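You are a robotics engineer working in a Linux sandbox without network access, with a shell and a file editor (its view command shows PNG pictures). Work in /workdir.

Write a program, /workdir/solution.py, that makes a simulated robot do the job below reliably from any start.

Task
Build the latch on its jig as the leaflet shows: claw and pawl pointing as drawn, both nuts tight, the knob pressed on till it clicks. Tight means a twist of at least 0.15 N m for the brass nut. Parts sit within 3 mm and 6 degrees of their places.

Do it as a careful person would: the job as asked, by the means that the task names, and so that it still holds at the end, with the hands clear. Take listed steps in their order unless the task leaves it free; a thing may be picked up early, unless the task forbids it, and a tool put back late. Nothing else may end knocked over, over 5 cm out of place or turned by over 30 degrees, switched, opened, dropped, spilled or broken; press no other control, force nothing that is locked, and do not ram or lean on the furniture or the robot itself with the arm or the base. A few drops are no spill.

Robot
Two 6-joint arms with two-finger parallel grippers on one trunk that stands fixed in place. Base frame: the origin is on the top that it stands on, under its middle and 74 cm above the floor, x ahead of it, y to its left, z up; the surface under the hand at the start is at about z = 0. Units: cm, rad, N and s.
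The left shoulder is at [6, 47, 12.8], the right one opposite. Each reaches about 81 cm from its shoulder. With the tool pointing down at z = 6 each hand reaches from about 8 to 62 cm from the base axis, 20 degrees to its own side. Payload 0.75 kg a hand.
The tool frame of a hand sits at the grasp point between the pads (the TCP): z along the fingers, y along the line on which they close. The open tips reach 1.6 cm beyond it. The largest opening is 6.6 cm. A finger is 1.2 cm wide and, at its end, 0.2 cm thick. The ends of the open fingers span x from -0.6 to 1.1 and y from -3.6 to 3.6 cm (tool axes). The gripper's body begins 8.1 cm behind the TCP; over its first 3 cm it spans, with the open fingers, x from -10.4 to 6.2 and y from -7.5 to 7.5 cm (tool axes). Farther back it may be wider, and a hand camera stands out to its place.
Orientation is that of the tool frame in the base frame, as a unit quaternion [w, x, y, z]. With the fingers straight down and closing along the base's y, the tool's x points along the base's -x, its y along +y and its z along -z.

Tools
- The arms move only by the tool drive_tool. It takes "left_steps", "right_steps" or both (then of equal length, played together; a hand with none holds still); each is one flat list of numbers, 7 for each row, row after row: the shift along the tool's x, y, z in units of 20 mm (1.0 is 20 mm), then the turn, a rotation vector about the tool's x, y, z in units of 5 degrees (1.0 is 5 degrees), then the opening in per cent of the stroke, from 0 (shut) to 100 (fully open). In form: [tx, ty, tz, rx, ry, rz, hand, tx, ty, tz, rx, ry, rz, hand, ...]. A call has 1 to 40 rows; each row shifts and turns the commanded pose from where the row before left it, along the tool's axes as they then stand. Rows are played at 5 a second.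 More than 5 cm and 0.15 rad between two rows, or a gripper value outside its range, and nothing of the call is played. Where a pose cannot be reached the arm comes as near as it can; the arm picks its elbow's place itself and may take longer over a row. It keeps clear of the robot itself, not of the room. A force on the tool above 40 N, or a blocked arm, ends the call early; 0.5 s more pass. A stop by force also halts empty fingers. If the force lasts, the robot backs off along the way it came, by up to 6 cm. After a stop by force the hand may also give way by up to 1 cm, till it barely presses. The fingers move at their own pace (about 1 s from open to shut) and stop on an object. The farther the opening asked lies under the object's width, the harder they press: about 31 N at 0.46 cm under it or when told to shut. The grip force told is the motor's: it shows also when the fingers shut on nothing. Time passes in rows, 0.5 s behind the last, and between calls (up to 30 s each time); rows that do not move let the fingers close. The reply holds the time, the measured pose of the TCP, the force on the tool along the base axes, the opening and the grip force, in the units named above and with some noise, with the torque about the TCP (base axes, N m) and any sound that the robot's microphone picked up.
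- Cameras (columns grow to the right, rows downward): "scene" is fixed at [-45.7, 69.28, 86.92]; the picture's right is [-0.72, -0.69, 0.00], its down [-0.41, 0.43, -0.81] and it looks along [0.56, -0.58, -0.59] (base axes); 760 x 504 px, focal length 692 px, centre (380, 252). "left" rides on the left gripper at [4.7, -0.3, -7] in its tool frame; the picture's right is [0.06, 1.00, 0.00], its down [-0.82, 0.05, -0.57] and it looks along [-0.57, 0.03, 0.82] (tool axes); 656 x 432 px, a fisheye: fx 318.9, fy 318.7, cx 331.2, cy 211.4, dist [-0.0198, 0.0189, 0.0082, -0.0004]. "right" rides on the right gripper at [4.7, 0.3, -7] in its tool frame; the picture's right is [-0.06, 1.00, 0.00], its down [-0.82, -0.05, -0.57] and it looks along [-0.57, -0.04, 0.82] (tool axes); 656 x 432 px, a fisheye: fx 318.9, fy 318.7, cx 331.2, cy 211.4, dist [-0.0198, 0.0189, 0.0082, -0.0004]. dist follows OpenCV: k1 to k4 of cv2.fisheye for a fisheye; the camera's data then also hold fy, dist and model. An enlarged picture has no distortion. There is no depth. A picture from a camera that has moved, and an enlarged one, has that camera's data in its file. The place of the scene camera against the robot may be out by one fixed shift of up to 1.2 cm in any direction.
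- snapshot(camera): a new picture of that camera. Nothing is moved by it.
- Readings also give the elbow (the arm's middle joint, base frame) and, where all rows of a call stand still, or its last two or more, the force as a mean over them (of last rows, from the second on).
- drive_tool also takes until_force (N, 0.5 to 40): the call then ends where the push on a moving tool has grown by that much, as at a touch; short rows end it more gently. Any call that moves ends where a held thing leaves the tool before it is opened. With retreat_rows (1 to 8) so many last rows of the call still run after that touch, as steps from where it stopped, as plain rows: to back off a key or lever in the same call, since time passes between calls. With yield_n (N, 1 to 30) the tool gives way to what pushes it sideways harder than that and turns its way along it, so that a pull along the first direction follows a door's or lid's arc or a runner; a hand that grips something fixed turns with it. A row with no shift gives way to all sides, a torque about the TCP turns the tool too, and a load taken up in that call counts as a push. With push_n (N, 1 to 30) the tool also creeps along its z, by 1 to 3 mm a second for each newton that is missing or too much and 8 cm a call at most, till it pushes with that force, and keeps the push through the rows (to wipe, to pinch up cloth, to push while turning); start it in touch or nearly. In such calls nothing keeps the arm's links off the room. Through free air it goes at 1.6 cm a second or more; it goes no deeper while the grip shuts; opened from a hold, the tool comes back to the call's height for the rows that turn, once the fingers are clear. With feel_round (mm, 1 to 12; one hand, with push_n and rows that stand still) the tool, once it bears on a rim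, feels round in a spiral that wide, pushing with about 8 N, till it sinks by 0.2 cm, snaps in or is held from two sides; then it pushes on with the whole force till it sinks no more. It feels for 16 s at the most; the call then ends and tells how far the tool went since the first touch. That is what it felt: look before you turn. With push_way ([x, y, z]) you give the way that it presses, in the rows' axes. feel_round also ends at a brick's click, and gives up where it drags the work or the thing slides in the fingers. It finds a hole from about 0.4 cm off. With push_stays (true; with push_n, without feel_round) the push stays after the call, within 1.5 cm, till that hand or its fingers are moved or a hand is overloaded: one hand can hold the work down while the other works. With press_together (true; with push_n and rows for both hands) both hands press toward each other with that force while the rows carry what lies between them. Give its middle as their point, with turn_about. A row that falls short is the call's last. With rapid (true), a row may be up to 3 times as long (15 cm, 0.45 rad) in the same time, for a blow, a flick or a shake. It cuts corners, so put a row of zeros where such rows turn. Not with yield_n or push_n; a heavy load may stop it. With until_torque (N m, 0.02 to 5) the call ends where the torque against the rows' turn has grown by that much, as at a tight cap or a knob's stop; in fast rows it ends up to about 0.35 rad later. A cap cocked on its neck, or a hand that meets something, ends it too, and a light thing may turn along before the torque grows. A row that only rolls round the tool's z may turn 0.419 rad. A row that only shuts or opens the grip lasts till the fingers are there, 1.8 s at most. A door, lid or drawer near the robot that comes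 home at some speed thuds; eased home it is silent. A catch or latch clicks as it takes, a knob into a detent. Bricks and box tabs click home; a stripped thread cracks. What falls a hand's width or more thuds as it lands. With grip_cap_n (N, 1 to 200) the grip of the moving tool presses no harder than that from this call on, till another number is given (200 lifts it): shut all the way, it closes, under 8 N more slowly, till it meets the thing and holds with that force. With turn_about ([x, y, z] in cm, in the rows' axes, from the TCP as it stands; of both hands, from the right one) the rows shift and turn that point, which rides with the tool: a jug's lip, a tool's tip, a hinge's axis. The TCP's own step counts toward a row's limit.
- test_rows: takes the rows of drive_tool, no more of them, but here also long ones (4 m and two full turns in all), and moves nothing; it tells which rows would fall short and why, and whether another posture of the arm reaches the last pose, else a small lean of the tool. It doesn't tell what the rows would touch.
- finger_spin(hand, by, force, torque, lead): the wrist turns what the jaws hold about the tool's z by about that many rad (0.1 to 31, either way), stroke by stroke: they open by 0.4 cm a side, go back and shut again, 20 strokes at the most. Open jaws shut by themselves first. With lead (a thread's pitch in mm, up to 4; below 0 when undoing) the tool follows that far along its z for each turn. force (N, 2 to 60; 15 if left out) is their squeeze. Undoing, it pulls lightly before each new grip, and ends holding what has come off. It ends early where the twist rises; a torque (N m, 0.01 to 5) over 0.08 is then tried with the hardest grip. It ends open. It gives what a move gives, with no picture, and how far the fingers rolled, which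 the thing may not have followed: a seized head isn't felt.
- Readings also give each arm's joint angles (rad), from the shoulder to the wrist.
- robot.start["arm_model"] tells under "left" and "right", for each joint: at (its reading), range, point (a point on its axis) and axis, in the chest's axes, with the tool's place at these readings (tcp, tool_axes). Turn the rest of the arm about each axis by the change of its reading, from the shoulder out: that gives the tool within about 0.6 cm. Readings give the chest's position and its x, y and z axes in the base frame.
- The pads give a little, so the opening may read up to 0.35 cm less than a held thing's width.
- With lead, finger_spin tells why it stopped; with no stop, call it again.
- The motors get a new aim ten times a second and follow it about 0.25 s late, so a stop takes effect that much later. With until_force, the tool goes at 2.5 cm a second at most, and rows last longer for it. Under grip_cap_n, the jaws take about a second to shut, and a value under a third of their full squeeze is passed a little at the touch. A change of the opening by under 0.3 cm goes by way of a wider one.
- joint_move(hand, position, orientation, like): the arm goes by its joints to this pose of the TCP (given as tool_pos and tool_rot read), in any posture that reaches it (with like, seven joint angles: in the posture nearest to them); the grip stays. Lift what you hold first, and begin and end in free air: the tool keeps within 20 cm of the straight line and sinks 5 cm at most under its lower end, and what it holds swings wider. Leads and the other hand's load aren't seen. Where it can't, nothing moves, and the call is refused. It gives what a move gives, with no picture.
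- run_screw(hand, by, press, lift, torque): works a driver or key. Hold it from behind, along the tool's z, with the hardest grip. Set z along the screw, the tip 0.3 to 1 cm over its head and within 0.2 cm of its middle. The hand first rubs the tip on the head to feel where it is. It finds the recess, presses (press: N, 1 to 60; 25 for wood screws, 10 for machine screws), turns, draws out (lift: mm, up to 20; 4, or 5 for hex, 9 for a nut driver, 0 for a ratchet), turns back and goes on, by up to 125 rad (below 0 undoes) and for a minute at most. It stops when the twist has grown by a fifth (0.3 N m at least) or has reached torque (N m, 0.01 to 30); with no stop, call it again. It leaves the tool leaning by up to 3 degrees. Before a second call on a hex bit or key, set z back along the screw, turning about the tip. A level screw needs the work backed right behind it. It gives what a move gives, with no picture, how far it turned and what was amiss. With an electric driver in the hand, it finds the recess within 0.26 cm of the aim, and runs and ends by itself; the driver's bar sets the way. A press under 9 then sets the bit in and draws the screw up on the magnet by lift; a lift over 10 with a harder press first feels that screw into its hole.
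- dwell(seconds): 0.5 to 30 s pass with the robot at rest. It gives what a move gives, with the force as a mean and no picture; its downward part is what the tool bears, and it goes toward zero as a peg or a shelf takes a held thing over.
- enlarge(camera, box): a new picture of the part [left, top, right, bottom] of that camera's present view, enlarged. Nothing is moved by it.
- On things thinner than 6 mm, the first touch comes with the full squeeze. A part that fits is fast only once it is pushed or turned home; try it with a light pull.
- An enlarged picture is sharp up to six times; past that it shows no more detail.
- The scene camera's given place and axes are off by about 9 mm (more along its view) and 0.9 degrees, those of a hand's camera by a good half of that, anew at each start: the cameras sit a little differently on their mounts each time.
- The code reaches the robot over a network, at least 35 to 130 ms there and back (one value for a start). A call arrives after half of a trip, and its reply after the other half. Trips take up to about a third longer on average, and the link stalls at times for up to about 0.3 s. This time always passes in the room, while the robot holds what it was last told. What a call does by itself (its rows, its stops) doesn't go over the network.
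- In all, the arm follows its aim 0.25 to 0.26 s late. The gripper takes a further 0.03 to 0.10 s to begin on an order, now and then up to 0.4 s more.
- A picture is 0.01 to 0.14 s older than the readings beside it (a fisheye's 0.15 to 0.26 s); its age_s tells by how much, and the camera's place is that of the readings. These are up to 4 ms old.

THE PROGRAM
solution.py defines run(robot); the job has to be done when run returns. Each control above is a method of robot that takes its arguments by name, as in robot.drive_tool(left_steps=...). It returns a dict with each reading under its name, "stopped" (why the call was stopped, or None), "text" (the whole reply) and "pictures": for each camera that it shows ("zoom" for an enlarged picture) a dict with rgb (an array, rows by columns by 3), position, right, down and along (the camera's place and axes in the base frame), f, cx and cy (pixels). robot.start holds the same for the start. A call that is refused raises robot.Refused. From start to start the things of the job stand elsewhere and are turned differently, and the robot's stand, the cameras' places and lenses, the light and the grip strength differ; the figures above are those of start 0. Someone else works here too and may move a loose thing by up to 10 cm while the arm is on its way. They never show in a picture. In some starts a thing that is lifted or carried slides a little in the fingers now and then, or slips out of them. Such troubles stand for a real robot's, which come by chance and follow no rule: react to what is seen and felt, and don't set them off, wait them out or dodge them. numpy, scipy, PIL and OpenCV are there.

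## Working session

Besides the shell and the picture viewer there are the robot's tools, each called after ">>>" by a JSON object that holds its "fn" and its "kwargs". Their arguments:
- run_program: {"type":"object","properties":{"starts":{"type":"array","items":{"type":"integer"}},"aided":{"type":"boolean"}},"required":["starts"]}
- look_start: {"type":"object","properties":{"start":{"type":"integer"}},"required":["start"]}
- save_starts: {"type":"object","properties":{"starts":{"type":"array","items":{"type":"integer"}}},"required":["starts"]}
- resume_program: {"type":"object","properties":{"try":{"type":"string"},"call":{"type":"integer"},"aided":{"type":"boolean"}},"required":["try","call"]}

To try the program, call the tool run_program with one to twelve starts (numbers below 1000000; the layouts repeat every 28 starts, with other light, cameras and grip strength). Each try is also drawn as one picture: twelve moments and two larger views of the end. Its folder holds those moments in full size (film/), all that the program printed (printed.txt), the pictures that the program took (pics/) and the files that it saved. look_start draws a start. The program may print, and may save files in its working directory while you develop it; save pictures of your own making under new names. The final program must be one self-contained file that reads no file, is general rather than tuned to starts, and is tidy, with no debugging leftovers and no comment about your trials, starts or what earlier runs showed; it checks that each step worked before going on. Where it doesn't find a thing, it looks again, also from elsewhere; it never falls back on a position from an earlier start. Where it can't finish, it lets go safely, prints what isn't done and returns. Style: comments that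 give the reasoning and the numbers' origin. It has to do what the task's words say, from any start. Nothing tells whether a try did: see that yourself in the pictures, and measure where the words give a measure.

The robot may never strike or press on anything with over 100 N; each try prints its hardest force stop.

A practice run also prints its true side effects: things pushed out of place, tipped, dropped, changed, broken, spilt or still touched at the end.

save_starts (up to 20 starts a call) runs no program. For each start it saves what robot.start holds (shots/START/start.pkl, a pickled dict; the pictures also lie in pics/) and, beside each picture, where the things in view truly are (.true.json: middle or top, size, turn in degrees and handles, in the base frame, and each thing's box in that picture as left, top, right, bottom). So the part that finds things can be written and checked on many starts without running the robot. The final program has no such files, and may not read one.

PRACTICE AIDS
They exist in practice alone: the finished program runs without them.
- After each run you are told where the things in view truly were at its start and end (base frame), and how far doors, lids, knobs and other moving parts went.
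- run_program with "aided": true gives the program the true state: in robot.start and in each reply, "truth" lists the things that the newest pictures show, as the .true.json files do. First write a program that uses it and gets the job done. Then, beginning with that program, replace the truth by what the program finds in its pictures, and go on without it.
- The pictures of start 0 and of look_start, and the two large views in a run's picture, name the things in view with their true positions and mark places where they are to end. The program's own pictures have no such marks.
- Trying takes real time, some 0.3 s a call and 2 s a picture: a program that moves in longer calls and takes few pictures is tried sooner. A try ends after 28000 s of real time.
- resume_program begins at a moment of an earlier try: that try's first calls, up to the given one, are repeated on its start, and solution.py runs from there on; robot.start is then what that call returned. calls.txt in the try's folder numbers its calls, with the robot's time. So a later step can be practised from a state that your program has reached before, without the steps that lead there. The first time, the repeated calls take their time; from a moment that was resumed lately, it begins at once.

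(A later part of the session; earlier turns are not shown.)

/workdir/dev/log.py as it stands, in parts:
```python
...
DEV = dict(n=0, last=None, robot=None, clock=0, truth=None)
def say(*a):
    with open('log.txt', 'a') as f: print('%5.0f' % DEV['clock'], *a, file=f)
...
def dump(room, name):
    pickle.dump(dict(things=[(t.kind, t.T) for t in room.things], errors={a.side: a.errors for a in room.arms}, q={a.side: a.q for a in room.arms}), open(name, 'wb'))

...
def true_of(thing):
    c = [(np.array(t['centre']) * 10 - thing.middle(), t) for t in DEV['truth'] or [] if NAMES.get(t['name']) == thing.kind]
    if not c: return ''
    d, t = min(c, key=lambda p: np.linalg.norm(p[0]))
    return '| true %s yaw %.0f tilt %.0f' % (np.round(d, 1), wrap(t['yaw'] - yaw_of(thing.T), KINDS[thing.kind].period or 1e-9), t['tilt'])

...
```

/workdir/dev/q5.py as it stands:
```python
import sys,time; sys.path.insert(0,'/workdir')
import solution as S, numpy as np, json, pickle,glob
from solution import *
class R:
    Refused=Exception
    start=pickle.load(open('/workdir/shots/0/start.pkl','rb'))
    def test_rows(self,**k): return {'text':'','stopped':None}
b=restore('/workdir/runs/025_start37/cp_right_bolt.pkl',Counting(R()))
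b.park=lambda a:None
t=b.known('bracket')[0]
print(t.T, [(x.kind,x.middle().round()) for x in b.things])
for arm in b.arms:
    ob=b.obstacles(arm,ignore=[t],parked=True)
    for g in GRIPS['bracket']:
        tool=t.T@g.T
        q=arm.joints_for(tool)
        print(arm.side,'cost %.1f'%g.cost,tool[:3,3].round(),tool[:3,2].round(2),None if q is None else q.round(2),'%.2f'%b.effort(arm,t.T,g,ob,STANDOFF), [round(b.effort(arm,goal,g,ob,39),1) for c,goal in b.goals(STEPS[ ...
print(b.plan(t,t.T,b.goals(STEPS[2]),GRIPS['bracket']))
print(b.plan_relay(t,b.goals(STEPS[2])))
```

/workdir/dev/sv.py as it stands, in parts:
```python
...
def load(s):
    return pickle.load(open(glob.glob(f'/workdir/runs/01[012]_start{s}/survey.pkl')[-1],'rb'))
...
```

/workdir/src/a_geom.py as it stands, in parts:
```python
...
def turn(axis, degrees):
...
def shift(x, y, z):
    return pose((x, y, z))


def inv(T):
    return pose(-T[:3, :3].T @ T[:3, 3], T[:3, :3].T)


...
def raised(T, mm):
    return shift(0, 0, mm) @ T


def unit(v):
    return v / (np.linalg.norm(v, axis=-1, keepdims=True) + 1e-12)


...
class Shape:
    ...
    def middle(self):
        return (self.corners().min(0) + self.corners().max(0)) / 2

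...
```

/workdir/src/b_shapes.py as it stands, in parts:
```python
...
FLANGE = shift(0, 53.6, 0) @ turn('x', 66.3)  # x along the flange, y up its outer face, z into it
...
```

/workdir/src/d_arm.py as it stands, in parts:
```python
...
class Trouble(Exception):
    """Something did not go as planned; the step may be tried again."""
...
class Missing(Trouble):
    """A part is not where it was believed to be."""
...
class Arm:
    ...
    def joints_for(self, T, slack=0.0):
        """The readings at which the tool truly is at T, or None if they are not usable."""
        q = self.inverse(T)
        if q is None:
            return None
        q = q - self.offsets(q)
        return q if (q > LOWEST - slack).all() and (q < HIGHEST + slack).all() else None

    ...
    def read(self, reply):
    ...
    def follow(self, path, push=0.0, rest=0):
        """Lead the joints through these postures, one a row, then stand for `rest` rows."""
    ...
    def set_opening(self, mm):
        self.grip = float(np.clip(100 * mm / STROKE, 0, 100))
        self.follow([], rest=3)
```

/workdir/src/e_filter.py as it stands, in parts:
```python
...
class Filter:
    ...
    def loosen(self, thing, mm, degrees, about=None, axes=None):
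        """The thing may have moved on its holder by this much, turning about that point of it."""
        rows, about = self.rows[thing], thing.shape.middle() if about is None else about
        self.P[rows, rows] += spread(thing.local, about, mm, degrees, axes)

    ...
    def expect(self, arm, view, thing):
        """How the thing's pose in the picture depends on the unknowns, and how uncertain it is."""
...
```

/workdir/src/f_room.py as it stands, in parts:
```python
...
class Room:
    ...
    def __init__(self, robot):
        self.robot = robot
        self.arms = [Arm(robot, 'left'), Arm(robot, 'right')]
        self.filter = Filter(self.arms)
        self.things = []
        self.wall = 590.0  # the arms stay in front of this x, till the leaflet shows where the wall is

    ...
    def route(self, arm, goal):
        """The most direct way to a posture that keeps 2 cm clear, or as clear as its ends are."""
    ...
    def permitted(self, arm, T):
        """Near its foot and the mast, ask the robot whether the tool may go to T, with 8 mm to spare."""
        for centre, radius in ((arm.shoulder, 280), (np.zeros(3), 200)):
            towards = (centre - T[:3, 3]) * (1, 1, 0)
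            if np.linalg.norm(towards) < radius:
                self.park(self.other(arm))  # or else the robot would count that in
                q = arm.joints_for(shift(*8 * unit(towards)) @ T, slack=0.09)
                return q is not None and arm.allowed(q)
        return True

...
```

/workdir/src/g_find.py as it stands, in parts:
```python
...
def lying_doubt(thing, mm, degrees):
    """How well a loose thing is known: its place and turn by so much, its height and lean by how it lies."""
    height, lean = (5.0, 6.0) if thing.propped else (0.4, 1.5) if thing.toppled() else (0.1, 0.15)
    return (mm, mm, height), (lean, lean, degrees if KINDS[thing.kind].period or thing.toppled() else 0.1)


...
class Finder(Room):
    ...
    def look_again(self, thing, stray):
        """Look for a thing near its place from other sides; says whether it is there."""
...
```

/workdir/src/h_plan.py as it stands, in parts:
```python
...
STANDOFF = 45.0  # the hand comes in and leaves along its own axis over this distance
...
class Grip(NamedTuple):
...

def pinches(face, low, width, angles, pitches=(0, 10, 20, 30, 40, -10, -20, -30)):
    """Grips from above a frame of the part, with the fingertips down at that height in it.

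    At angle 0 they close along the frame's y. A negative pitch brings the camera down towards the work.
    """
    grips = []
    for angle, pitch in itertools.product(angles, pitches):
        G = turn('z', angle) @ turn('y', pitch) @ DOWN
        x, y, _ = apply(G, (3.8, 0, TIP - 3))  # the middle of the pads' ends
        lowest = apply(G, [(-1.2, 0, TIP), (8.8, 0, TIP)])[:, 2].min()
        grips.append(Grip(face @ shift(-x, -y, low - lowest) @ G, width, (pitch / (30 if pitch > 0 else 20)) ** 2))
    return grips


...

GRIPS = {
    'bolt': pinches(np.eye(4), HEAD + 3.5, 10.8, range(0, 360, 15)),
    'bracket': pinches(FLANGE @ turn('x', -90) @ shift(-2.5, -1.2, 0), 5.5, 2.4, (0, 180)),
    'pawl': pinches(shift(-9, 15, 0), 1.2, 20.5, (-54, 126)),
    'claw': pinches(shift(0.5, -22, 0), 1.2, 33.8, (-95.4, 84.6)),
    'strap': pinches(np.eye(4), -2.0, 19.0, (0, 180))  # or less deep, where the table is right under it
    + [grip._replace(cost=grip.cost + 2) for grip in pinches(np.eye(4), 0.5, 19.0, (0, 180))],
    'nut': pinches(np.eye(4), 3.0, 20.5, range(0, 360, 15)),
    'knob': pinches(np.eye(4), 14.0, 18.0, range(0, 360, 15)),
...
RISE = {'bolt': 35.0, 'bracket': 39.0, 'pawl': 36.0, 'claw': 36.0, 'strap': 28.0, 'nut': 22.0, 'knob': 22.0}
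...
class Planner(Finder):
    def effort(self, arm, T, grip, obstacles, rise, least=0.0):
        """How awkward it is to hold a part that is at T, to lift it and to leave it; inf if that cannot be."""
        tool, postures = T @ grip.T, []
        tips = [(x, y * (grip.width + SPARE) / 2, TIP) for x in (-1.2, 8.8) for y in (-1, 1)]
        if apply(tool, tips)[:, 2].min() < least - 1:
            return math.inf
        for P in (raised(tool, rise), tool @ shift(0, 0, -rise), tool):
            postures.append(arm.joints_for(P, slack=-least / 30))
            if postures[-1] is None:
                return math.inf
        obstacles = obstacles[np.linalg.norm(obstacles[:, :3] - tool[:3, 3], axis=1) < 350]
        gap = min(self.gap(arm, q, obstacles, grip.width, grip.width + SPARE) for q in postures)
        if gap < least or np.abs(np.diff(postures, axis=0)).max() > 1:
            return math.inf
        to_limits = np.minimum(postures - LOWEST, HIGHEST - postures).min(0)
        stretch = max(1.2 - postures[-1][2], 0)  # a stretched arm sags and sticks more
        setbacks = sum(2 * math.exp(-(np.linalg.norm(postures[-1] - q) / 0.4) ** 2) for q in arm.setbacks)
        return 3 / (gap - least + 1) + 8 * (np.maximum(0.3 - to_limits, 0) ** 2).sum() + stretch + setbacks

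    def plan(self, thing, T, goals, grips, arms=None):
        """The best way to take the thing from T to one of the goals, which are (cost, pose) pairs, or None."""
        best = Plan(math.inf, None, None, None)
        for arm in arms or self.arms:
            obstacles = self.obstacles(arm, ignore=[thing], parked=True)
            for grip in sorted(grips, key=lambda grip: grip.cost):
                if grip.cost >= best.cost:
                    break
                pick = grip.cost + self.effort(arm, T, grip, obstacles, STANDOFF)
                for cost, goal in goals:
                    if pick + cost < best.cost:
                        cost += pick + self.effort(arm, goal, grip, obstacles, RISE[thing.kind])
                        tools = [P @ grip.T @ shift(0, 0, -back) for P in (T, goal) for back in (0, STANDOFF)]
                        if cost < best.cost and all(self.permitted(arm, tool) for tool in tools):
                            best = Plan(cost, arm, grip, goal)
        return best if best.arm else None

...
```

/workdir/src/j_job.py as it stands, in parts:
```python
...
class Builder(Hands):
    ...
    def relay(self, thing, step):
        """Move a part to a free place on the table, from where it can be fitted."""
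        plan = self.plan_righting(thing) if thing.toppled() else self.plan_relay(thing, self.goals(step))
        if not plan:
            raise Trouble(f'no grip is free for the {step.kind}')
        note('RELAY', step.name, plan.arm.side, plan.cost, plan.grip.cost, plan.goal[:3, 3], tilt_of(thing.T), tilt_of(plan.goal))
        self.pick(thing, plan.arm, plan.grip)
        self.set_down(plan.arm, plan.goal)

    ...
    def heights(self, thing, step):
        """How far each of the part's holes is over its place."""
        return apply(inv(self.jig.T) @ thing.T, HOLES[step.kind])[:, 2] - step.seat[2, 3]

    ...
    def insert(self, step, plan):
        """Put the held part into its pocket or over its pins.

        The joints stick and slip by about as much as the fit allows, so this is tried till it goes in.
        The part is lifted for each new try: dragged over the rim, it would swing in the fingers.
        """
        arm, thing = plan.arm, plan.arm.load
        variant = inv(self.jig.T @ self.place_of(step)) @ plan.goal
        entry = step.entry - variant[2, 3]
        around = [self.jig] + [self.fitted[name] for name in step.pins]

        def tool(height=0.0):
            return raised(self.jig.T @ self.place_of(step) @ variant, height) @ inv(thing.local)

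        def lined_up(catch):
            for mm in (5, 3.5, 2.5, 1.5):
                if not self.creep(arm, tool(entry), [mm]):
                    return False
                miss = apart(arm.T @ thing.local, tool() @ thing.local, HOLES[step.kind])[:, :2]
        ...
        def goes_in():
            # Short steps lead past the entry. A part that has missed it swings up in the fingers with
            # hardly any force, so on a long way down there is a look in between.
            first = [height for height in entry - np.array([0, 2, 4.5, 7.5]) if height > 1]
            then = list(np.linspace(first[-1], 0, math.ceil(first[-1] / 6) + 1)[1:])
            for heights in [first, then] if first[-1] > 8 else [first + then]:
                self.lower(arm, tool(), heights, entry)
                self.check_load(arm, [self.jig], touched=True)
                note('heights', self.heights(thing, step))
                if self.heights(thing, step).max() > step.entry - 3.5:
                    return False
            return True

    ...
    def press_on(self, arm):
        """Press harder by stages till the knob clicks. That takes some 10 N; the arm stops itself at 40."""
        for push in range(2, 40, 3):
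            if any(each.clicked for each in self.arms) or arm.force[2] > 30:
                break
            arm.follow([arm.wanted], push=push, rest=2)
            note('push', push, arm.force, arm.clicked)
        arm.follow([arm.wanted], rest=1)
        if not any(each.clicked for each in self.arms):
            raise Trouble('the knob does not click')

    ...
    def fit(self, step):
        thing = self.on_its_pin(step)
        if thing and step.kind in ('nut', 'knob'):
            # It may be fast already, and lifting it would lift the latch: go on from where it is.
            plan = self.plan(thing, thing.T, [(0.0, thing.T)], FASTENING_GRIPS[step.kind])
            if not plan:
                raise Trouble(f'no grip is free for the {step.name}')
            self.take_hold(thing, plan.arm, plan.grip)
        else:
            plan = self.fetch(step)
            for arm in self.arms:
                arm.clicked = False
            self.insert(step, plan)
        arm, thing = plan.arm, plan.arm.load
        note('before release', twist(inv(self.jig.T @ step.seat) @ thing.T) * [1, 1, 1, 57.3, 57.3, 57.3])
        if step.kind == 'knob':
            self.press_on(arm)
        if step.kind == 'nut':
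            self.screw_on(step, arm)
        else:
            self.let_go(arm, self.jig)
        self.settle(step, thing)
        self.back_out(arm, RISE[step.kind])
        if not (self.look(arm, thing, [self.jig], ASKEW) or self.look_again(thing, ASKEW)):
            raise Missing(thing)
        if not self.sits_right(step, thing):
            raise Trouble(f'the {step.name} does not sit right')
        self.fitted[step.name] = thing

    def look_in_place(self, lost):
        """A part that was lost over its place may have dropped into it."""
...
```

```bash
cd /workdir && python3 - <<'EOF'
def sub(p,a,b):
    s=open(p).read(); assert s.count(a)==1,(p,a,s.count(a)); open(p,'w').write(s.replace(a,b))
sub('src/j_job.py','''                if self.heights(thing, step).max() > step.entry - 3.5:
''','''                if self.heights(thing, step).max() > inside:
''')
sub('src/j_job.py','''        entry = step.entry - variant[2, 3]
''','''        entry = step.entry - variant[2, 3]
        inside = 4.5 if step.kind == 'knob' else step.entry - 3.5  # the rest drop home, but the knob is pressed
''')
sub('src/j_job.py','''or arm.force[2] > 30:''','''or np.linalg.norm(arm.force) > 32:''')
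sub('src/j_job.py','''        if not plan:
            raise Trouble(f'no grip is free for the {step.kind}')
''','''        if not plan:  # a closer look and a smaller margin may yet show one
            self.clearance = max(self.clearance - 0.6, -1.2)
            self.filter.loosen(thing, *lying_doubt(thing, 2, 3))
            if not self.look_again(thing, lying_doubt(thing, 6, 8)):
                raise Missing(thing)
            raise Trouble(f'no grip is free for the {step.kind}')
''')
sub('src/j_job.py','''        self.fitted[step.name] = thing

''','''        self.fitted[step.name], self.clearance = thing, 0.0

''')
sub('src/h_plan.py','''    'bracket': pinches(FLANGE @ turn('x', -90) @ shift(-2.5, -1.2, 0), 5.5, 2.4, (0, 180)),
''','''    'bracket': pinches(ON_FLANGE, 5.5, 2.4, (0, 180)) + pinches(ON_FLANGE, 9.5, 2.4, (0, 180), cost=2),
''')
sub('src/h_plan.py','''    'strap': pinches(np.eye(4), -2.0, 19.0, (0, 180))  # or less deep, where the table is right under it
    + [grip._replace(cost=grip.cost + 2) for grip in pinches(np.eye(4), 0.5, 19.0, (0, 180))],
''','''    'strap': pinches(np.eye(4), -2.0, 19.0, (0, 180)) + pinches(np.eye(4), 0.5, 19.0, (0, 180), cost=2),
''')
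sub('src/h_plan.py','''GRIPS = {
''','''ON_FLANGE = FLANGE @ turn('x', -90) @ shift(-2.5, -1.2, 0)
GRIPS = {  # bracket and strap are taken less deep only where the table is in the way
''')
sub('src/h_plan.py','''pitches=(0, 10, 20, 30, 40, -10, -20, -30)):''','''pitches=(0, 10, 20, 30, 40, -10, -20, -30), cost=0):''')
sub('src/h_plan.py','''        grips.append(Grip(face @ shift(-x, -y, low - lowest) @ G, width, (pitch / (30 if pitch > 0 else 20)) ** 2))
''','''        lean = pitch / (30 if pitch > 0 else 20)
        grips.append(Grip(face @ shift(-x, -y, low - lowest) @ G, width, cost + lean ** 2))
''')
sub('src/h_plan.py','''self.effort(arm, T, grip, obstacles, STANDOFF)
                for''','''self.effort(arm, T, grip, obstacles, STANDOFF, self.clearance)
                for''')
sub('src/h_plan.py','''obstacles, RISE[thing.kind])
''','''obstacles, RISE[thing.kind], self.clearance)
''')
sub('src/h_plan.py','''        stretch = max(1.2 - postures[-1][2], 0)  # a stretched arm sags and sticks more
''','''        stretch = np.interp(postures[-1][2], (0.5, 0.8, 1.2), (2.0, 0.4, 0))  # a stretched arm sags and sticks more
''')
sub('src/f_room.py','''        self.wall = 590.0''','''        self.clearance = 0.0  # added to the margins of a plan; below 0 where a part lies in a tight spot
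        self.wall = 590.0''')
sub('src/f_room.py','''shift(*8 * unit(towards))''','''shift(*(8 + 5 * self.clearance) * unit(towards))''')
EOF
cat > dev/drop.py <<'EOF'

# ---- dev: let parts go on their way, and keep the pictures of held parts
import re
START = int((re.findall(r'start(\d+)', os.getcwd()) or [0])[-1])
RNG = np.random.default_rng(START + 7)
ALL = ['bolt', 'bracket', 'pawl', 'claw', 'strap', 'nut', 'knob']
DROPS = [ALL[(START * 3 + i) % 7] for i in range(3)]
DEV['limit'] = 3200
_insert = Builder.insert
def insert(self, step, plan):
    if step.kind in DROPS:
        DROPS.remove(step.kind)
        arm = plan.arm
        path = self.route(arm, arm.joints_for(raised(plan.goal, step.entry + 14) @ inv(arm.load.local), slack=0.09))
        k = int(RNG.uniform(0.1, 0.9) * len(path))
        arm.follow(path[:k])
        say('DROP', step.kind, 'from', arm.load.middle())
        arm.grip = 60.0
        arm.follow(path[k:k + 1], rest=1)
        arm.set_opening(0)
    return _insert(self, step, plan)
Builder.insert = insert
EOF
cat >> dev/log.py <<'EOF'

_observe2 = Filter.observe
def observe(self, arm, view, thing, others=(), least=0.55, stray=None):
    keep = stray is not None and thing.holder is arm and DEV.get('cases', True)
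    if keep:
        case = dict(kind=thing.kind, rgb=cv2.imencode('.jpg', view.rgb, [cv2.IMWRITE_JPEG_QUALITY, 97])[1], f=view.f, centre=view.centre, viewT=view.T, T=thing.T, local=thing.local, S=self.expect(arm, view, thing)[1], stray=stray,
                    others=[(getattr(o, 'kind', None), o.T) for o in others if o is not thing], opening=arm.opening)
    ok = _observe2(self, arm, view, thing, others, least, stray)
    if keep:
        case.update(ok=ok, after=case['viewT'] @ inv(view.T) @ thing.T, truth=true_of(thing), no=DEV['n'])
        with open('cases.pkl', 'ab') as f: pickle.dump(case, f)
    return ok
Filter.observe = observe
EOF
./mk.sh dev/log.py dev/full.py dev/drop.py; sed -i 's/^b.park=lambda a:None/b.park=lambda a:None; b.clearance=0.0/' dev/q4.py dev/q5.py; cd /tmp; python3 /workdir/dev/q5.py | tail -2 | cut -c1-150
```

```text
2316 solution.py
       [  0.  ,   0.  ,   1.  ,   0.  ],
       [  0.  ,   0.  ,   0.  ,   1.  ]]))
```

>>> {"fn": "run_program", "kwargs": {"starts": [36,37,56,57,58,59,60,61,62,63,66,67], "aided": true}}

```text
start 36: the program ran to its end; ended at 177 s after 80 calls; force stops 0; side effects: none; picture: runs/027_start36/film.png
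truly, at the start (base frame, cm): latch bracket middle [22.9, 27.6, 1.6], turned -105.0 degrees; pivot bolt middle [29.8, 12.2, 1.8], turned -69.0 degrees; pivot bolt middle [20.7, 1.8, 1.8], turned 160.0 degrees; forked claw middle [25.9, -20.1, 0.4], turned 89.0 degrees; latch pawl middle [38.6, -44.7, 1.0], turned 130.0 degrees; cover strap middle [40.8, -26.5, 1.4], turned -125.0 degrees; brass nut middle [25.0, -37.7, 0.8], turned -98.0 degrees; brass nut middle [24.4, -29.2, 0.8], turned 20.0 degrees; release knob middle [37.1, 5.9, 1.3], turned -100.0 degrees; leaflet middle [53.1, 3.7, 13.3], turned -93.0 degrees; strap rest middle [40.8, -26.5, 0.6], turned -125.0 degrees; bracket rest middle [32.3, 27.6, 0.6], turned -54.0 degrees
truly, at the end (base frame, cm): latch bracket middle [22.9, 27.6, 1.6], turned -105.0 degrees; pivot bolt middle [29.8, 12.2, 1.8], turned -69.0 degrees; pivot bolt middle [20.7, 1.8, 1.8], turned 160.0 degrees; forked claw middle [25.9, -20.1, 0.4], turned 89.0 degrees; latch pawl middle [38.6, -44.7, 1.0], turned 130.0 degrees; cover strap middle [40.8, -26.5, 1.4], turned -125.0 degrees; brass nut middle [25.0, -37.7, 0.8], turned -98.0 degrees; brass nut middle [24.4, -29.2, 0.8], turned 20.0 degrees; release knob middle [37.1, 5.9, 1.3], turned -100.0 degrees; bracket rest middle [32.3, 27.6, 0.6], turned -54.0 degrees; strap rest middle [40.8, -26.5, 0.6], turned -125.0 degrees
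Not done: stopped in row 12 (left hand): the arm was blocked; the commanded pose is now the measured one. Not fitted: left bolt, right bolt, bracket, pawl, claw, strap, left nut, right nut, knob.

start 37: the program ran to its end; ended at 1363 s after 960 calls; force stops 0; side effects: none; picture: runs/027_start37/film.png
truly, at the start (base frame, cm): latch bracket middle [18.9, 23.2, 2.3], turned -91.0 degrees; pivot bolt middle [29.7, 20.2, 1.8], turned -67.0 degrees; pivot bolt middle [9.8, 4.8, 1.8], turned -102.0 degrees; forked claw middle [37.3, 11.2, 0.4], turned 45.0 degrees; latch pawl middle [15.5, -11.5, 1.0], turned 173.0 degrees; cover strap middle [29.7, -15.4, 1.4], turned -99.0 degrees; brass nut middle [17.6, 7.2, 0.8], turned -131.0 degrees; brass nut middle [15.8, -27.1, 0.8], turned -159.0 degrees; release knob middle [13.7, -1.3, 1.3], turned 115.0 degrees; leaflet middle [52.5, 4.7, 13.3], turned -90.0 degrees; strap rest middle [29.7, -15.4, 0.6], turned -99.0 degrees; bracket rest middle [14.7, 24.2, 0.6], turned -65.0 degrees
truly, at the end (base frame, cm): latch bracket middle [28.5, 3.1, 4.1], turned -90.0 degrees; pivot bolt middle [27.6, 6.1, 4.0], turned -153.0 degrees; pivot bolt middle [28.3, -0.7, 4.0], turned -35.0 degrees; forked claw middle [26.6, -0.5, 3.7], turned -91.0 degrees; latch pawl middle [29.0, 5.1, 4.3], turned -89.0 degrees; cover strap middle [27.9, 2.7, 4.3], turned 95.0 degrees; brass nut middle [27.6, 6.1, 5.3], turned -117.0 degrees; brass nut middle [28.3, -0.7, 5.3], turned 16.0 degrees; release knob middle [30.4, 8.0, 5.4], turned 145.0 degrees; bracket rest middle [14.0, 24.3, 0.6], turned -65.0 degrees; strap rest middle [29.7, -15.4, 0.6], turned -99.0 degrees

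start 56: the program ran to its end; ended at 1097 s after 1385 calls; force stops 0; side effects: none; picture: runs/027_start56/film.png
truly, at the start (base frame, cm): latch bracket middle [25.8, 19.0, 1.1], turned 108.0 degrees; pivot bolt middle [5.5, -15.6, 1.8], turned -75.0 degrees; pivot bolt middle [22.3, -0.7, 1.8], turned -101.0 degrees; forked claw middle [45.8, -20.4, 0.4], turned 140.0 degrees; latch pawl middle [55.2, -42.1, 1.0], turned 31.0 degrees; cover strap middle [39.3, -32.3, 1.4], turned -122.0 degrees; brass nut middle [30.5, -19.6, 0.8], turned -53.0 degrees; brass nut middle [11.7, -6.0, 0.8], turned 22.0 degrees; release knob middle [30.5, 6.9, 1.3], turned 43.0 degrees; bracket rest middle [38.0, 20.0, 0.6], turned -90.0 degrees; strap rest middle [39.3, -32.3, 0.6], turned -122.0 degrees; leaflet middle [61.7, -8.9, 13.3], turned -90.0 degrees
truly, at the end (base frame, cm): latch bracket middle [29.2, -4.8, 1.9], turned -91.0 degrees; pivot bolt middle [37.6, -3.8, 4.0], turned 90.0 degrees; pivot bolt middle [38.3, -10.7, 4.0], turned 90.0 degrees; forked claw middle [45.8, -20.4, 0.4], turned 140.0 degrees; latch pawl middle [55.2, -42.1, 1.0], turned 31.0 degrees; cover strap middle [39.3, -32.3, 1.4], turned -122.0 degrees; brass nut middle [30.5, -19.6, 0.8], turned -53.0 degrees; brass nut middle [11.7, -6.0, 0.8], turned 22.0 degrees; release knob middle [30.5, 6.9, 1.3], turned 43.0 degrees; strap rest middle [39.3, -32.3, 0.6], turned -122.0 degrees; bracket rest middle [38.0, 20.0, 0.6], turned -90.0 degrees
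Not done: no grip is free for the bracket. Not fitted: bracket, pawl, claw, strap, left nut, right nut, knob.

start 57: the program ran to its end; ended at 1496 s after 890 calls; force stops 0; side effects: none; picture: runs/027_start57/film.png
truly, at the start (base frame, cm): latch bracket middle [30.5, 33.9, 1.1], turned -171.0 degrees; pivot bolt middle [41.3, -15.9, 1.8], turned 2.0 degrees; pivot bolt middle [18.9, 1.9, 1.8], turned 74.0 degrees; forked claw middle [45.7, -23.6, 0.4], turned 145.0 degrees; latch pawl middle [29.2, -14.5, 1.0], turned 56.0 degrees; cover strap middle [36.4, -25.1, 1.4], turned -102.0 degrees; brass nut middle [27.7, 11.3, 0.8], turned -60.0 degrees; brass nut middle [20.4, -36.7, 0.8], turned -14.0 degrees; release knob middle [49.2, -30.1, 1.3], turned 106.0 degrees; bracket rest middle [35.0, 25.1, 0.6], turned -64.0 degrees; strap rest middle [36.4, -25.1, 0.6], turned -102.0 degrees; leaflet middle [61.0, -4.9, 13.3], turned -91.0 degrees
truly, at the end (base frame, cm): latch bracket middle [38.5, -1.9, 4.1], turned -91.0 degrees; pivot bolt middle [38.3, -5.7, 4.0], turned 86.0 degrees; pivot bolt middle [37.6, 1.1, 4.0], turned -34.0 degrees; forked claw middle [36.6, -5.5, 3.7], turned -93.0 degrees; latch pawl middle [38.9, 0.1, 4.3], turned -89.0 degrees; cover strap middle [37.9, -2.3, 4.3], turned -84.0 degrees; brass nut middle [38.3, -5.7, 5.3], turned -80.0 degrees; brass nut middle [37.6, 1.1, 5.3], turned 14.0 degrees; release knob middle [40.4, 3.0, 5.4], turned 77.0 degrees; bracket rest middle [34.8, 25.3, 0.6], turned -64.0 degrees; strap rest middle [36.4, -25.2, 0.6], turned -102.0 degrees

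start 58: the program ran to its end; ended at 3207 s after 1588 calls; force stops 0; side effects: none; picture: runs/027_start58/film.png
truly, at the start (base frame, cm): latch bracket middle [36.8, 29.7, 1.7], turned -7.0 degrees; pivot bolt middle [20.4, 12.3, 1.8], turned -38.0 degrees; pivot bolt middle [15.1, 15.8, 1.8], turned 108.0 degrees; forked claw middle [25.1, 4.3, 0.4], turned -99.0 degrees; latch pawl middle [29.8, -16.9, 1.0], turned -9.0 degrees; cover strap middle [44.4, -23.2, 1.4], turned -91.0 degrees; brass nut middle [44.9, -4.3, 0.8], turned 179.0 degrees; brass nut middle [37.0, -5.8, 0.8], turned 167.0 degrees; release knob middle [38.3, -11.8, 1.3], turned -146.0 degrees; bracket rest middle [35.2, 21.2, 0.6], turned -73.0 degrees; strap rest middle [44.4, -23.2, 0.6], turned -91.0 degrees; leaflet middle [59.6, 6.8, 13.3], turned -90.0 degrees
truly, at the end (base frame, cm): latch bracket middle [38.4, 8.1, 4.1], turned -89.0 degrees; pivot bolt middle [38.3, 4.3, 4.0], turned -95.0 degrees; pivot bolt middle [37.6, 11.1, 4.0], turned -154.0 degrees; forked claw middle [36.6, 4.4, 3.7], turned -90.0 degrees; latch pawl middle [38.9, 10.1, 4.3], turned -89.0 degrees; cover strap middle [38.0, 7.7, 4.3], turned 96.0 degrees; brass nut middle [38.3, 4.3, 5.3], turned -150.0 degrees; brass nut middle [37.6, 11.1, 5.3], turned -13.0 degrees; release knob middle [23.3, -0.9, 1.3], turned -50.0 degrees; strap rest middle [44.4, -23.2, 0.6], turned -91.0 degrees; bracket rest middle [33.0, 20.2, 0.6], turned -62.0 degrees
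Not done: dev time limit. Not fitted: knob.
RuntimeError('dev time limit')

start 59: the program ran to its end; ended at 3057 s after 1204 calls; force stops 0; side effects: none; picture: runs/027_start59/film.png
truly, at the start (base frame, cm): latch bracket middle [15.6, 1.8, 1.4], turned -52.0 degrees; pivot bolt middle [20.7, -26.0, 1.8], turned -74.0 degrees; pivot bolt middle [42.1, -22.7, 1.8], turned -16.0 degrees; forked claw middle [16.6, -36.9, 0.4], turned -96.0 degrees; latch pawl middle [27.7, -34.6, 1.0], turned 99.0 degrees; cover strap middle [38.9, -31.7, 1.4], turned -73.0 degrees; brass nut middle [31.9, 9.6, 0.8], turned 32.0 degrees; brass nut middle [47.9, -36.0, 0.8], turned -68.0 degrees; release knob middle [26.9, -26.7, 1.3], turned -166.0 degrees; strap rest middle [38.9, -31.7, 0.6], turned -73.0 degrees
truly, at the end (base frame, cm): latch bracket middle [33.4, -12.0, 4.1], turned -90.0 degrees; pivot bolt middle [33.3, -15.7, 4.0], turned 150.0 degrees; pivot bolt middle [32.6, -8.9, 4.0], turned -151.0 degrees; forked claw middle [16.6, -36.9, 0.4], turned -96.0 degrees; latch pawl middle [33.9, -13.6, 4.4], turned -113.0 degrees; cover strap middle [38.9, -31.7, 1.4], turned -73.0 degrees; brass nut middle [31.9, 9.6, 0.8], turned 32.0 degrees; brass nut middle [47.9, -36.0, 0.8], turned -68.0 degrees; release knob middle [26.9, -26.7, 1.3], turned -166.0 degrees; strap rest middle [38.9, -31.7, 0.6], turned -73.0 degrees; leaflet middle [57.1, -9.4, 13.3], turned -88.0 degrees
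Not done: the pawl is not to be found. Not fitted: pawl, claw, strap, left nut, right nut, knob.

start 60: the program ran to its end; ended at 1195 s after 691 calls; force stops 0; side effects: none; picture: runs/027_start60/film.png
truly, at the start (base frame, cm): latch bracket middle [35.3, 29.9, 2.3], turned 170.0 degrees; pivot bolt middle [35.7, -13.7, 1.8], turned -112.0 degrees; pivot bolt middle [36.8, 14.4, 1.8], turned 59.0 degrees; forked claw middle [47.7, -32.6, 0.4], turned 172.0 degrees; latch pawl middle [36.1, -41.4, 1.0], turned 138.0 degrees; cover strap middle [32.3, -30.8, 1.4], turned -67.0 degrees; brass nut middle [10.1, 9.7, 0.8], turned -78.0 degrees; brass nut middle [45.3, -17.6, 0.8], turned 67.0 degrees; release knob middle [43.5, 8.7, 1.3], turned 101.0 degrees; bracket rest middle [32.5, 30.1, 0.6], turned -108.0 degrees; strap rest middle [32.3, -30.8, 0.6], turned -67.0 degrees; leaflet middle [62.4, -2.0, 13.3], turned -90.0 degrees
truly, at the end (base frame, cm): latch bracket middle [38.5, -1.9, 4.1], turned -90.0 degrees; pivot bolt middle [38.3, -5.7, 4.0], turned 149.0 degrees; pivot bolt middle [37.6, 1.1, 4.0], turned -94.0 degrees; forked claw middle [36.6, -5.6, 3.7], turned -89.0 degrees; latch pawl middle [38.9, 0.1, 4.3], turned -90.0 degrees; cover strap middle [37.9, -2.3, 4.3], turned -85.0 degrees; brass nut middle [37.6, 1.1, 5.3], turned -117.0 degrees; brass nut middle [38.3, -5.7, 5.3], turned -98.0 degrees; release knob middle [40.4, 2.9, 5.4], turned 97.0 degrees; bracket rest middle [32.5, 30.1, 0.6], turned -108.0 degrees; strap rest middle [32.1, -30.9, 0.6], turned -67.0 degrees

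start 61: the program ran to its end; ended at 501 s after 223 calls; force stops 0; side effects: none; picture: runs/027_start61/film.png
truly, at the start (base frame, cm): latch bracket middle [28.5, 0.5, 1.6], turned -33.0 degrees; pivot bolt middle [20.5, 22.7, 1.8], turned 49.0 degrees; pivot bolt middle [39.0, 20.2, 1.8], turned -95.0 degrees; forked claw middle [23.4, -19.5, 0.4], turned -131.0 degrees; latch pawl middle [34.9, -30.4, 1.0], turned 42.0 degrees; cover strap middle [44.8, -18.9, 1.4], turned -113.0 degrees; brass nut middle [41.1, 15.2, 0.8], turned -69.0 degrees; brass nut middle [42.0, -8.7, 0.8], turned -142.0 degrees; release knob middle [26.7, 21.9, 1.3], turned -32.0 degrees; strap rest middle [44.8, -18.9, 0.6], turned -113.0 degrees; bracket rest middle [38.0, 30.0, 0.6], turned -90.0 degrees; leaflet middle [61.5, 4.3, 13.3], turned -93.0 degrees
truly, at the end (base frame, cm): latch bracket middle [38.4, 3.1, 4.1], turned -89.0 degrees; pivot bolt middle [37.6, 6.1, 4.0], turned -31.0 degrees; pivot bolt middle [38.3, -0.7, 4.0], turned -30.0 degrees; forked claw middle [23.4, -19.5, 0.4], turned -131.0 degrees; latch pawl middle [46.6, -12.7, 0.5], turned -100.0 degrees; cover strap middle [44.8, -18.9, 1.4], turned -113.0 degrees; brass nut middle [41.1, 15.2, 0.8], turned -69.0 degrees; brass nut middle [41.0, -9.2, 0.8], turned -157.0 degrees; release knob middle [26.7, 21.9, 1.3], turned -32.0 degrees; bracket rest middle [38.0, 30.0, 0.6], turned -90.0 degrees; strap rest middle [44.8, -18.9, 0.6], turned -113.0 degrees
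Not done: the pawl needs another grip. Not fitted: pawl, claw, strap, left nut, right nut, knob.

start 62: the program ran to its end; ended at 1268 s after 855 calls; force stops 0; side effects: none; picture: runs/027_start62/film.png
truly, at the start (base frame, cm): latch bracket middle [19.9, 9.2, 1.8], turned -116.0 degrees; pivot bolt middle [10.2, -4.2, 1.8], turned -18.0 degrees; pivot bolt middle [32.2, -6.9, 1.8], turned -62.0 degrees; forked claw middle [20.0, -49.7, 0.4], turned -22.0 degrees; latch pawl middle [24.2, -21.1, 1.0], turned -175.0 degrees; cover strap middle [22.9, -37.7, 1.4], turned -92.0 degrees; brass nut middle [5.3, -17.5, 0.8], turned 114.0 degrees; brass nut middle [30.9, -0.4, 0.8], turned 172.0 degrees; release knob middle [8.4, -13.2, 1.3], turned 112.0 degrees; strap rest middle [22.9, -37.7, 0.6], turned -92.0 degrees; leaflet middle [47.4, -7.0, 13.3], turned -90.0 degrees
truly, at the end (base frame, cm): latch bracket middle [23.4, -6.9, 4.1], turned -89.0 degrees; pivot bolt middle [23.3, -10.7, 4.0], turned 26.0 degrees; pivot bolt middle [22.6, -3.9, 4.0], turned 146.0 degrees; forked claw middle [21.5, -10.5, 3.7], turned -90.0 degrees; latch pawl middle [23.9, -4.9, 4.3], turned -89.0 degrees; cover strap middle [22.9, -7.3, 4.3], turned 96.0 degrees; brass nut middle [22.6, -3.9, 5.3], turned 80.0 degrees; brass nut middle [23.3, -10.7, 5.3], turned 19.0 degrees; release knob middle [25.4, -2.1, 5.4], turned -100.0 degrees; strap rest middle [22.9, -37.7, 0.6], turned -92.0 degrees; bracket rest middle [16.4, 15.2, 0.6], turned -60.0 degrees; leaflet middle [47.4, -7.0, 13.3], turned -90.0 degrees

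start 63: the program ran to its end; ended at 1541 s after 1011 calls; force stops 0; side effects: none; picture: runs/027_start63/film.png
truly, at the start (base frame, cm): latch bracket middle [21.3, 10.9, 1.1], turned -50.0 degrees; pivot bolt middle [34.8, 3.8, 1.8], turned 23.0 degrees; pivot bolt middle [46.3, -10.5, 1.8], turned -155.0 degrees; forked claw middle [28.8, -29.4, 0.4], turned -172.0 degrees; latch pawl middle [44.5, -44.4, 1.0], turned -70.0 degrees; cover strap middle [40.3, -22.4, 1.4], turned -99.0 degrees; brass nut middle [42.1, 4.8, 0.8], turned -164.0 degrees; brass nut middle [19.3, -16.5, 0.8], turned 171.0 degrees; release knob middle [45.9, -22.3, 1.3], turned -175.0 degrees; bracket rest middle [30.9, 17.8, 0.6], turned -91.0 degrees; strap rest middle [40.3, -22.4, 0.6], turned -99.0 degrees; leaflet middle [61.1, -7.4, 13.3], turned -86.0 degrees
truly, at the end (base frame, cm): latch bracket middle [38.4, -6.9, 4.1], turned -89.0 degrees; pivot bolt middle [37.6, -3.9, 4.0], turned 86.0 degrees; pivot bolt middle [38.3, -10.7, 4.0], turned -34.0 degrees; forked claw middle [36.5, -10.5, 3.7], turned -90.0 degrees; latch pawl middle [38.9, -4.9, 4.3], turned -92.0 degrees; cover strap middle [37.9, -7.3, 4.3], turned -84.0 degrees; brass nut middle [38.3, -10.7, 5.3], turned 139.0 degrees; brass nut middle [37.6, -3.9, 5.3], turned 149.0 degrees; release knob middle [40.5, -2.2, 5.4], turned -100.0 degrees; strap rest middle [40.3, -22.5, 0.6], turned -99.0 degrees; bracket rest middle [30.9, 17.8, 0.6], turned -91.0 degrees

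start 66: the program ran to its end; ended at 1061 s after 1684 calls; force stops 0; side effects: none; picture: runs/027_start66/film.png
truly, at the start (base frame, cm): latch bracket middle [26.9, 12.3, 2.0], turned 149.0 degrees; pivot bolt middle [11.4, -0.9, 1.8], turned -14.0 degrees; pivot bolt middle [41.4, -0.8, 1.8], turned -99.0 degrees; forked claw middle [20.2, -2.2, 0.4], turned 99.0 degrees; latch pawl middle [32.4, -22.2, 1.0], turned 22.0 degrees; cover strap middle [39.5, -36.7, 1.4], turned -72.0 degrees; brass nut middle [23.8, -17.7, 0.8], turned -100.0 degrees; brass nut middle [18.7, -12.3, 0.8], turned -25.0 degrees; release knob middle [26.3, -31.5, 1.3], turned 131.0 degrees; strap rest middle [39.5, -36.7, 0.6], turned -72.0 degrees; bracket rest middle [23.4, 17.7, 0.6], turned -99.0 degrees; leaflet middle [54.9, -15.3, 13.3], turned -87.0 degrees
truly, at the end (base frame, cm): latch bracket middle [33.3, -7.0, 4.1], turned -89.0 degrees; pivot bolt middle [32.6, -3.9, 4.0], turned -31.0 degrees; pivot bolt middle [33.3, -10.7, 4.0], turned -30.0 degrees; forked claw middle [31.5, -10.6, 3.7], turned -89.0 degrees; latch pawl middle [33.9, -4.9, 4.3], turned -90.0 degrees; cover strap middle [38.6, -23.3, 0.2], turned -38.0 degrees; brass nut middle [23.8, -17.7, 0.8], turned -100.0 degrees; brass nut middle [18.7, -12.3, 0.8], turned -25.0 degrees; release knob middle [26.3, -31.5, 1.3], turned 131.0 degrees; strap rest middle [39.5, -36.6, 0.6], turned -72.0 degrees; bracket rest middle [23.5, 17.9, 0.6], turned -97.0 degrees; leaflet middle [54.9, -15.3, 13.3], turned -87.0 degrees
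Not done: no grip is free for the strap. Not fitted: strap, left nut, right nut, knob.

start 67: the program ran to its end; ended at 1797 s after 1303 calls; force stops 0; side effects: none; picture: runs/027_start67/film.png
truly, at the start (base frame, cm): latch bracket middle [22.0, 23.6, 1.6], turned -26.0 degrees; pivot bolt middle [12.7, -10.2, 1.8], turned -31.0 degrees; pivot bolt middle [39.1, 10.2, 1.8], turned -111.0 degrees; forked claw middle [44.4, -47.1, 0.4], turned 150.0 degrees; latch pawl middle [23.5, -45.6, 1.0], turned -6.0 degrees; cover strap middle [44.8, -34.7, 1.4], turned -112.0 degrees; brass nut middle [18.3, -1.5, 0.8], turned 64.0 degrees; brass nut middle [19.8, -11.1, 0.8], turned 97.0 degrees; release knob middle [31.6, -29.9, 1.3], turned -91.0 degrees; strap rest middle [44.8, -34.7, 0.6], turned -112.0 degrees; leaflet middle [56.2, -3.1, 13.3], turned -91.0 degrees; bracket rest middle [29.6, 26.1, 0.6], turned -66.0 degrees
truly, at the end (base frame, cm): latch bracket middle [33.5, -6.9, 4.1], turned -90.0 degrees; pivot bolt middle [33.3, -10.7, 4.0], turned -35.0 degrees; pivot bolt middle [32.6, -3.9, 4.0], turned 86.0 degrees; forked claw middle [31.6, -10.5, 3.7], turned -90.0 degrees; latch pawl middle [33.9, -4.9, 4.3], turned -89.0 degrees; cover strap middle [32.9, -7.3, 4.3], turned -84.0 degrees; brass nut middle [33.3, -10.7, 5.3], turned -150.0 degrees; brass nut middle [32.6, -3.9, 5.3], turned 68.0 degrees; release knob middle [35.4, -2.1, 5.4], turned -66.0 degrees; strap rest middle [44.7, -34.8, 0.6], turned -112.0 degrees; bracket rest middle [29.6, 26.1, 0.6], turned -66.0 degrees
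```

```bash
cd /workdir; head -12 runs/027_start36/log.txt | cut -c1-330; head -12 runs/027_start36/calls.txt; python3 - <<'EOF'
import pickle,numpy as np
np.set_printoptions(precision=2,suppress=True,linewidth=200)
M=pickle.load(open('/workdir/runs/027_start36/moves.pkl','rb'))
for m in M[:10]: print(m[0],m[1],m[2],'aim',m[4],'q',m[6],m[16])
EOF
for s in 37 56 57 58 59 60 61 62 63 66 67; do echo == $s; grep -E "DROP|RECOVER|RELAY|FAILED|STRAIGHTEN|END" runs/027_start$s/log.txt | cut -c1-130 | awk '{k=$0; sub(/^ *[0-9]+ /,"",k); if(k!=p) print; p=k}' | head -24; done
```

```text
    4   v1 r fingers ok sup 0.99 shown 0.85 sur 2 [2.39 4.28 1.81] [ 0.   -0.13  0.65] post 0.98 
   12   ! call 5 drive_tool stopped in row 23 (left hand): the arm was blocked; the commanded pose is now the measured one | left joints allow a turn about the tool's z of: [0.0, 0.0] / stops so far: 1 / stopped in row 23 (left hand): the arm was blocked; the commanded pose is now the measured one
   17   ! call 7 drive_tool stopped in row 13 (left hand): the arm was blocked; the commanded pose is now the measured one | left joints allow a turn about the tool's z of: [0.0, 0.0] / stops so far: 2 / stopped in row 13 (left hand): the arm was blocked; the commanded pose is now the measured one
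   22   ! call 9 drive_tool stopped in row 12 (left hand): the arm was blocked; the commanded pose is now the measured one | left joints allow a turn about the tool's z of: [0.0, 0.0] / stops so far: 3 / stopped in row 12 (left hand): the arm was blocked; the commanded pose is now the measured one
   22 RECOVER Stopped('stopped in row 12 (left hand): the arm was blocked; the commanded pose is now the measured one')
   22   v2 r fingers ok sup 0.99 shown 0.86 sur 3 [-0.25  0.16 -0.43] [ 0.09 -0.01  0.21] post 0.99 
   27   ! call 12 drive_tool stopped in row 12 (left hand): the arm was blocked; the commanded pose is now the measured one | left joints allow a turn about the tool's z of: [0.0, 0.0] / stops so far: 4 / stopped in row 12 (left hand): the arm was blocked; the commanded pose is now the measured one
   32   ! call 14 drive_tool stopped in row 12 (left hand): the arm was blocked; the commanded pose is now the measured one | left joints allow a turn about the tool's z of: [0.0, 0.0] / stops so far: 5 / stopped in row 12 (left hand): the arm was blocked; the commanded pose is now the measured one
   37   ! call 16 drive_tool stopped in row 12 (left hand): the arm was blocked; the commanded pose is now the measured one | left joints allow a turn about the tool's z of: [0.0, 0.0] / stops so far: 6 / stopped in row 12 (left hand): the arm was blocked; the commanded pose is now the measured one
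   37 RECOVER Stopped('stopped in row 12 (left hand): the arm was blocked; the commanded pose is now the measured one')
   37   v3 r fingers ok sup 0.99 shown 0.85 sur 2 [-0.29  0.07 -0.31] [ 0.08 -0.    0.09] post 0.99 
   43   ! call 19 drive_tool stopped in row 12 (left hand): the arm was blocked; the commanded pose is now the measured one | left joints allow a turn about the tool's z of: [0.175, -0.175] / stops so far: 7 / stopped in row 12 (left hand): the arm was blocked; the commanded pose is now the measured one
1 0.8 s joint_move
2 4.4 s drive_tool
3 4.5 s enlarge
4 6.2 s joint_move
5 11.9 s drive_tool
6 13.3 s joint_move
7 17.0 s drive_tool
8 18.4 s joint_move
9 21.9 s drive_tool
10 21.9 s enlarge
11 23.9 s joint_move
12 27.4 s drive_tool
right 4.4 13 aim [-0.   -0.34  2.02  0.    1.29 -0.  ] q [-0.   -0.32  2.02 -0.    1.29 -0.  ] [ 349.5 -470.6  196.1]
left 11.9 21 aim [ 0.07  0.66  0.54 -0.01  1.95  0.07] q [ 0.07  0.94  0.04 -0.01  2.21  0.07] [575.27 433.43 227.1 ]
left 17.0 11 aim [ 0.04  0.66  0.54 -0.01  1.95  0.04] q [ 0.04  0.93  0.05 -0.01  2.2   0.04] [576.33 449.65 227.81]
left 21.9 10 aim [ 0.02  0.66  0.54 -0.01  1.95  0.02] q [ 0.02  0.93  0.05 -0.01  2.2   0.02] [576.61 458.63 227.8 ]
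left 27.4 10 aim [ 0.01  0.66  0.54 -0.    1.95  0.  ] q [ 0.01  0.93  0.05 -0.    2.21  0.  ] [576.38 466.77 228.3 ]
left 32.3 10 aim [ 0.01  0.65  0.54 -0.    1.96  0.  ] q [ 0.01  0.92  0.06 -0.    2.2   0.  ] [575.37 466.78 232.82]
left 37.1 10 aim [ 0.01  0.65  0.54 -0.    1.95  0.  ] q [ 0.01  0.92  0.05 -0.    2.2   0.  ] [575.95 466.77 230.93]
left 42.6 10 aim [ 0.01  0.65  0.54 -0.    1.96  0.  ] q [ 0.01  0.92  0.07 -0.    2.2   0.  ] [575.22 466.78 229.94]
left 47.5 10 aim [ 0.01  0.66  0.54 -0.    1.95  0.  ] q [ 0.01  0.93  0.05 -0.    2.21  0.  ] [576.38 466.61 228.3 ]
left 52.4 10 aim [ 0.01  0.65  0.54 -0.    1.95  0.01] q [0.01 0.93 0.04 0.   2.21 0.01] [576.45 467.32 228.78]
== 37
  130 DROP bolt from [301.81 184.35  61.74]
  133 RECOVER Missing('the bolt is lost from sight')
  310 DROP bracket from [203.01 221.41  93.57]
  313 RECOVER Missing('the bracket is lost from sight')
  458 RELAY claw left 1.96 0.11 [118.76 -86.64   0.  ] 0.02 0.00
 1151 RECOVER Trouble('the right arm fell short')
 1260 DROP knob from [214.4   20.27  76.51]
 1263 RECOVER Missing('the knob is lost from sight')
 1363 END wall 2089 cpu 212
== 56
  138 DROP bolt from [318.71 -21.68  75.74]
  141 RECOVER Missing('the bolt is lost from sight')
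  264 RELAY right bolt left 3.52 0.00 [163.72  33.04  10.75] 101.07 101.00
  323 RELAY right bolt right 3.29 1.78 [181.76  -3.06   1.71] 101.51 11.00
  490 DROP bracket from [362.69 -44.82 102.48]
  493 RECOVER Missing('the bracket is lost from sight')
  621 RECOVER Trouble('no grip is free for the bracket')
 1085 FAILED no grip is free for the bracket
 1097 END wall 1784 cpu 452
== 57
  465 DROP claw from [385.28 -73.51 100.29]
  468 RECOVER Missing('the claw is lost from sight')
  552 RELAY claw right 10.26 0.00 [219.94  14.27   8.4 ] 179.06 180.00
  611 RELAY claw right 9.87 1.78 [154.54 -24.85   7.8 ] 179.75 75.00
  774 DROP strap from [ 391.64 -117.61   89.24]
  777 RECOVER Missing('the strap is lost from sight')
  871 DROP nut from [279.82 116.62  50.29]
  876 RECOVER Missing('the nut is lost from sight')
  900 RELAY left nut right 1.12 0.00 [205.   0.   0.] 0.01 0.00
 1157 RELAY right nut right 6.94 6.25 [130. -25.   0.] 90.53 0.00
 1496 END wall 2112 cpu 239
== 58
  120 DROP bolt from [219.29 116.22  62.11]
  123 RECOVER Missing('the bolt is lost from sight')
  218 RELAY right bolt left 4.44 1.78 [131.76  28.06   1.71] 101.70 11.00
  409 DROP bracket from [380.54 186.16  97.79]
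  412 RECOVER Missing('the bracket is lost from sight')
  700 RELAY left nut right 0.69 0.00 [205.   0.   0.] 0.01 0.00
  958 RELAY right nut right 1.09 0.11 [205.   0.   0.] 0.01 0.00
 1261 DROP knob from [400.92  -8.95  79.77]
 1264 RECOVER Missing('the knob is lost from sight')
 1744 RECOVER Trouble('the knob is not to be found')
 3207 FAILED dev time limit
 3207 END wall 3691 cpu 419
== 59
  308 DROP pawl from [ 333.03 -137.6   104.27]
  311 RECOVER Missing('the pawl is lost from sight')
  595 RECOVER Trouble('the pawl is not to be found')
 3052 FAILED the pawl is not to be found
 3057 END wall 3283 cpu 399
== 60
  131 DROP bolt from [367.99 -82.96  73.93]
  134 RECOVER Missing('the bolt is lost from sight')
  249 RELAY right bolt right 3.23 1.78 [133.53  -0.     1.71] 102.16 11.00
  650 DROP nut from [136.35  69.26  62.46]
  652 RECOVER Missing('the nut is lost from sight')
 1066 DROP knob from [436.07  86.72  84.26]
 1070 RECOVER Missing('the knob is lost from sight')
 1195 END wall 1768 cpu 210
== 61
  269 DROP bracket from [329.79  -2.57  83.09]
  272 RECOVER Missing('the bracket is lost from sight')
  388 DROP pawl from [400.61 -44.19  94.06]
  390 RECOVER Missing('the pawl is lost from sight')
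  406 RECOVER Trouble('no grip is free for the pawl')
  470 RELAY pawl right 12.70 1.78 [146.57 187.81  25.09] 171.17 70.00
  487 FAILED the pawl needs another grip
  501 END wall 791 cpu 148
== 62
  345 RELAY claw right 1.79 0.11 [118.76 -11.64   0.  ] 0.00 0.00
  492 DROP strap from [ 262.23 -214.16   88.05]
  495 RECOVER Missing('the strap is lost from sight')
  580 DROP nut from [ 115.5  -106.47   67.11]
  582 RECOVER Missing('the nut is lost from sight')
  820 RECOVER Trouble('the right arm fell short')
 1131 DROP knob from [220.3  -37.3  101.29]
 1133 RECOVER Missing('the knob is lost from sight')
 1268 END wall 2022 cpu 242
== 63
  172 DROP bolt from [420.49 -80.71  71.92]
  174 RECOVER Missing('the bolt is lost from sight')
  382 RELAY right bolt right 5.66 0.00 [138.12 -31.69  10.75] 101.51 101.00
  433 RELAY right bolt left 3.17 1.78 [133.06 -48.24   1.71] 102.23 11.00
  540 RELAY bracket left 1.64 0.00 [175.26  46.55   0.  ] 0.42 0.00
  548 RECOVER Missing('the bracket is lost from sight')
  628 RELAY bracket left 1.44 0.00 [175.26  46.55   0.  ] 0.53 0.00
  698 DROP bracket from [348.42 -37.31  99.63]
  700 RECOVER Missing('the bracket is lost from sight')
  810 DROP pawl from [ 466.6  -286.17   79.6 ]
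  812 RECOVER Missing('the pawl is lost from sight')
 1194 RELAY right nut left 0.79 0.11 [205.   0.   0.] 0.00 0.00
 1541 END wall 2272 cpu 236
== 66
  383 DROP pawl from [ 319.34 -145.67   93.85]
  386 RECOVER Missing('the pawl is lost from sight')
  396 RELAY pawl right 8.57 1.78 [145.94 104.13  24.26] 163.38 60.00
  573 DROP claw from [244.04 -61.09  62.15]
  576 RECOVER Missing('the claw is lost from sight')
  728 DROP strap from [ 395.01 -329.39  119.04]
  731 RECOVER Missing('the strap is lost from sight')
  816 RECOVER Trouble('no grip is free for the strap')
 1052 FAILED no grip is free for the strap
 1061 END wall 1814 cpu 342
== 67
  135 RECOVER Missing('the bolt is lost from sight')
  174 DROP bolt from [281.57 -70.45  60.54]
  177 RECOVER Missing('the bolt is lost from sight')
  350 RELAY right bolt right 3.50 0.00 [143.5   35.94  10.75] 101.69 101.00
  419 RELAY right bolt left 3.28 1.78 [156.77  78.05   1.71] 102.30 11.00
  502 RECOVER Trouble('the fingers did not close well on the bolt')
  689 RECOVER Missing('the bolt is lost from sight')
  772 RELAY bracket left 1.27 0.00 [124.21 150.91   0.  ] 8.56 0.00
 1153 DROP nut from [275.72 -26.87  93.69]
 1156 RECOVER Missing('the nut is lost from sight')
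 1616 DROP knob from [ 359.33 -125.24   89.68]
 1619 RECOVER Missing('the knob is lost from sight')
 1637 RELAY knob right 4.47 0.25 [142.04  24.46   7.85] 86.15 86.05
 1797 END wall 2682 cpu 323
```

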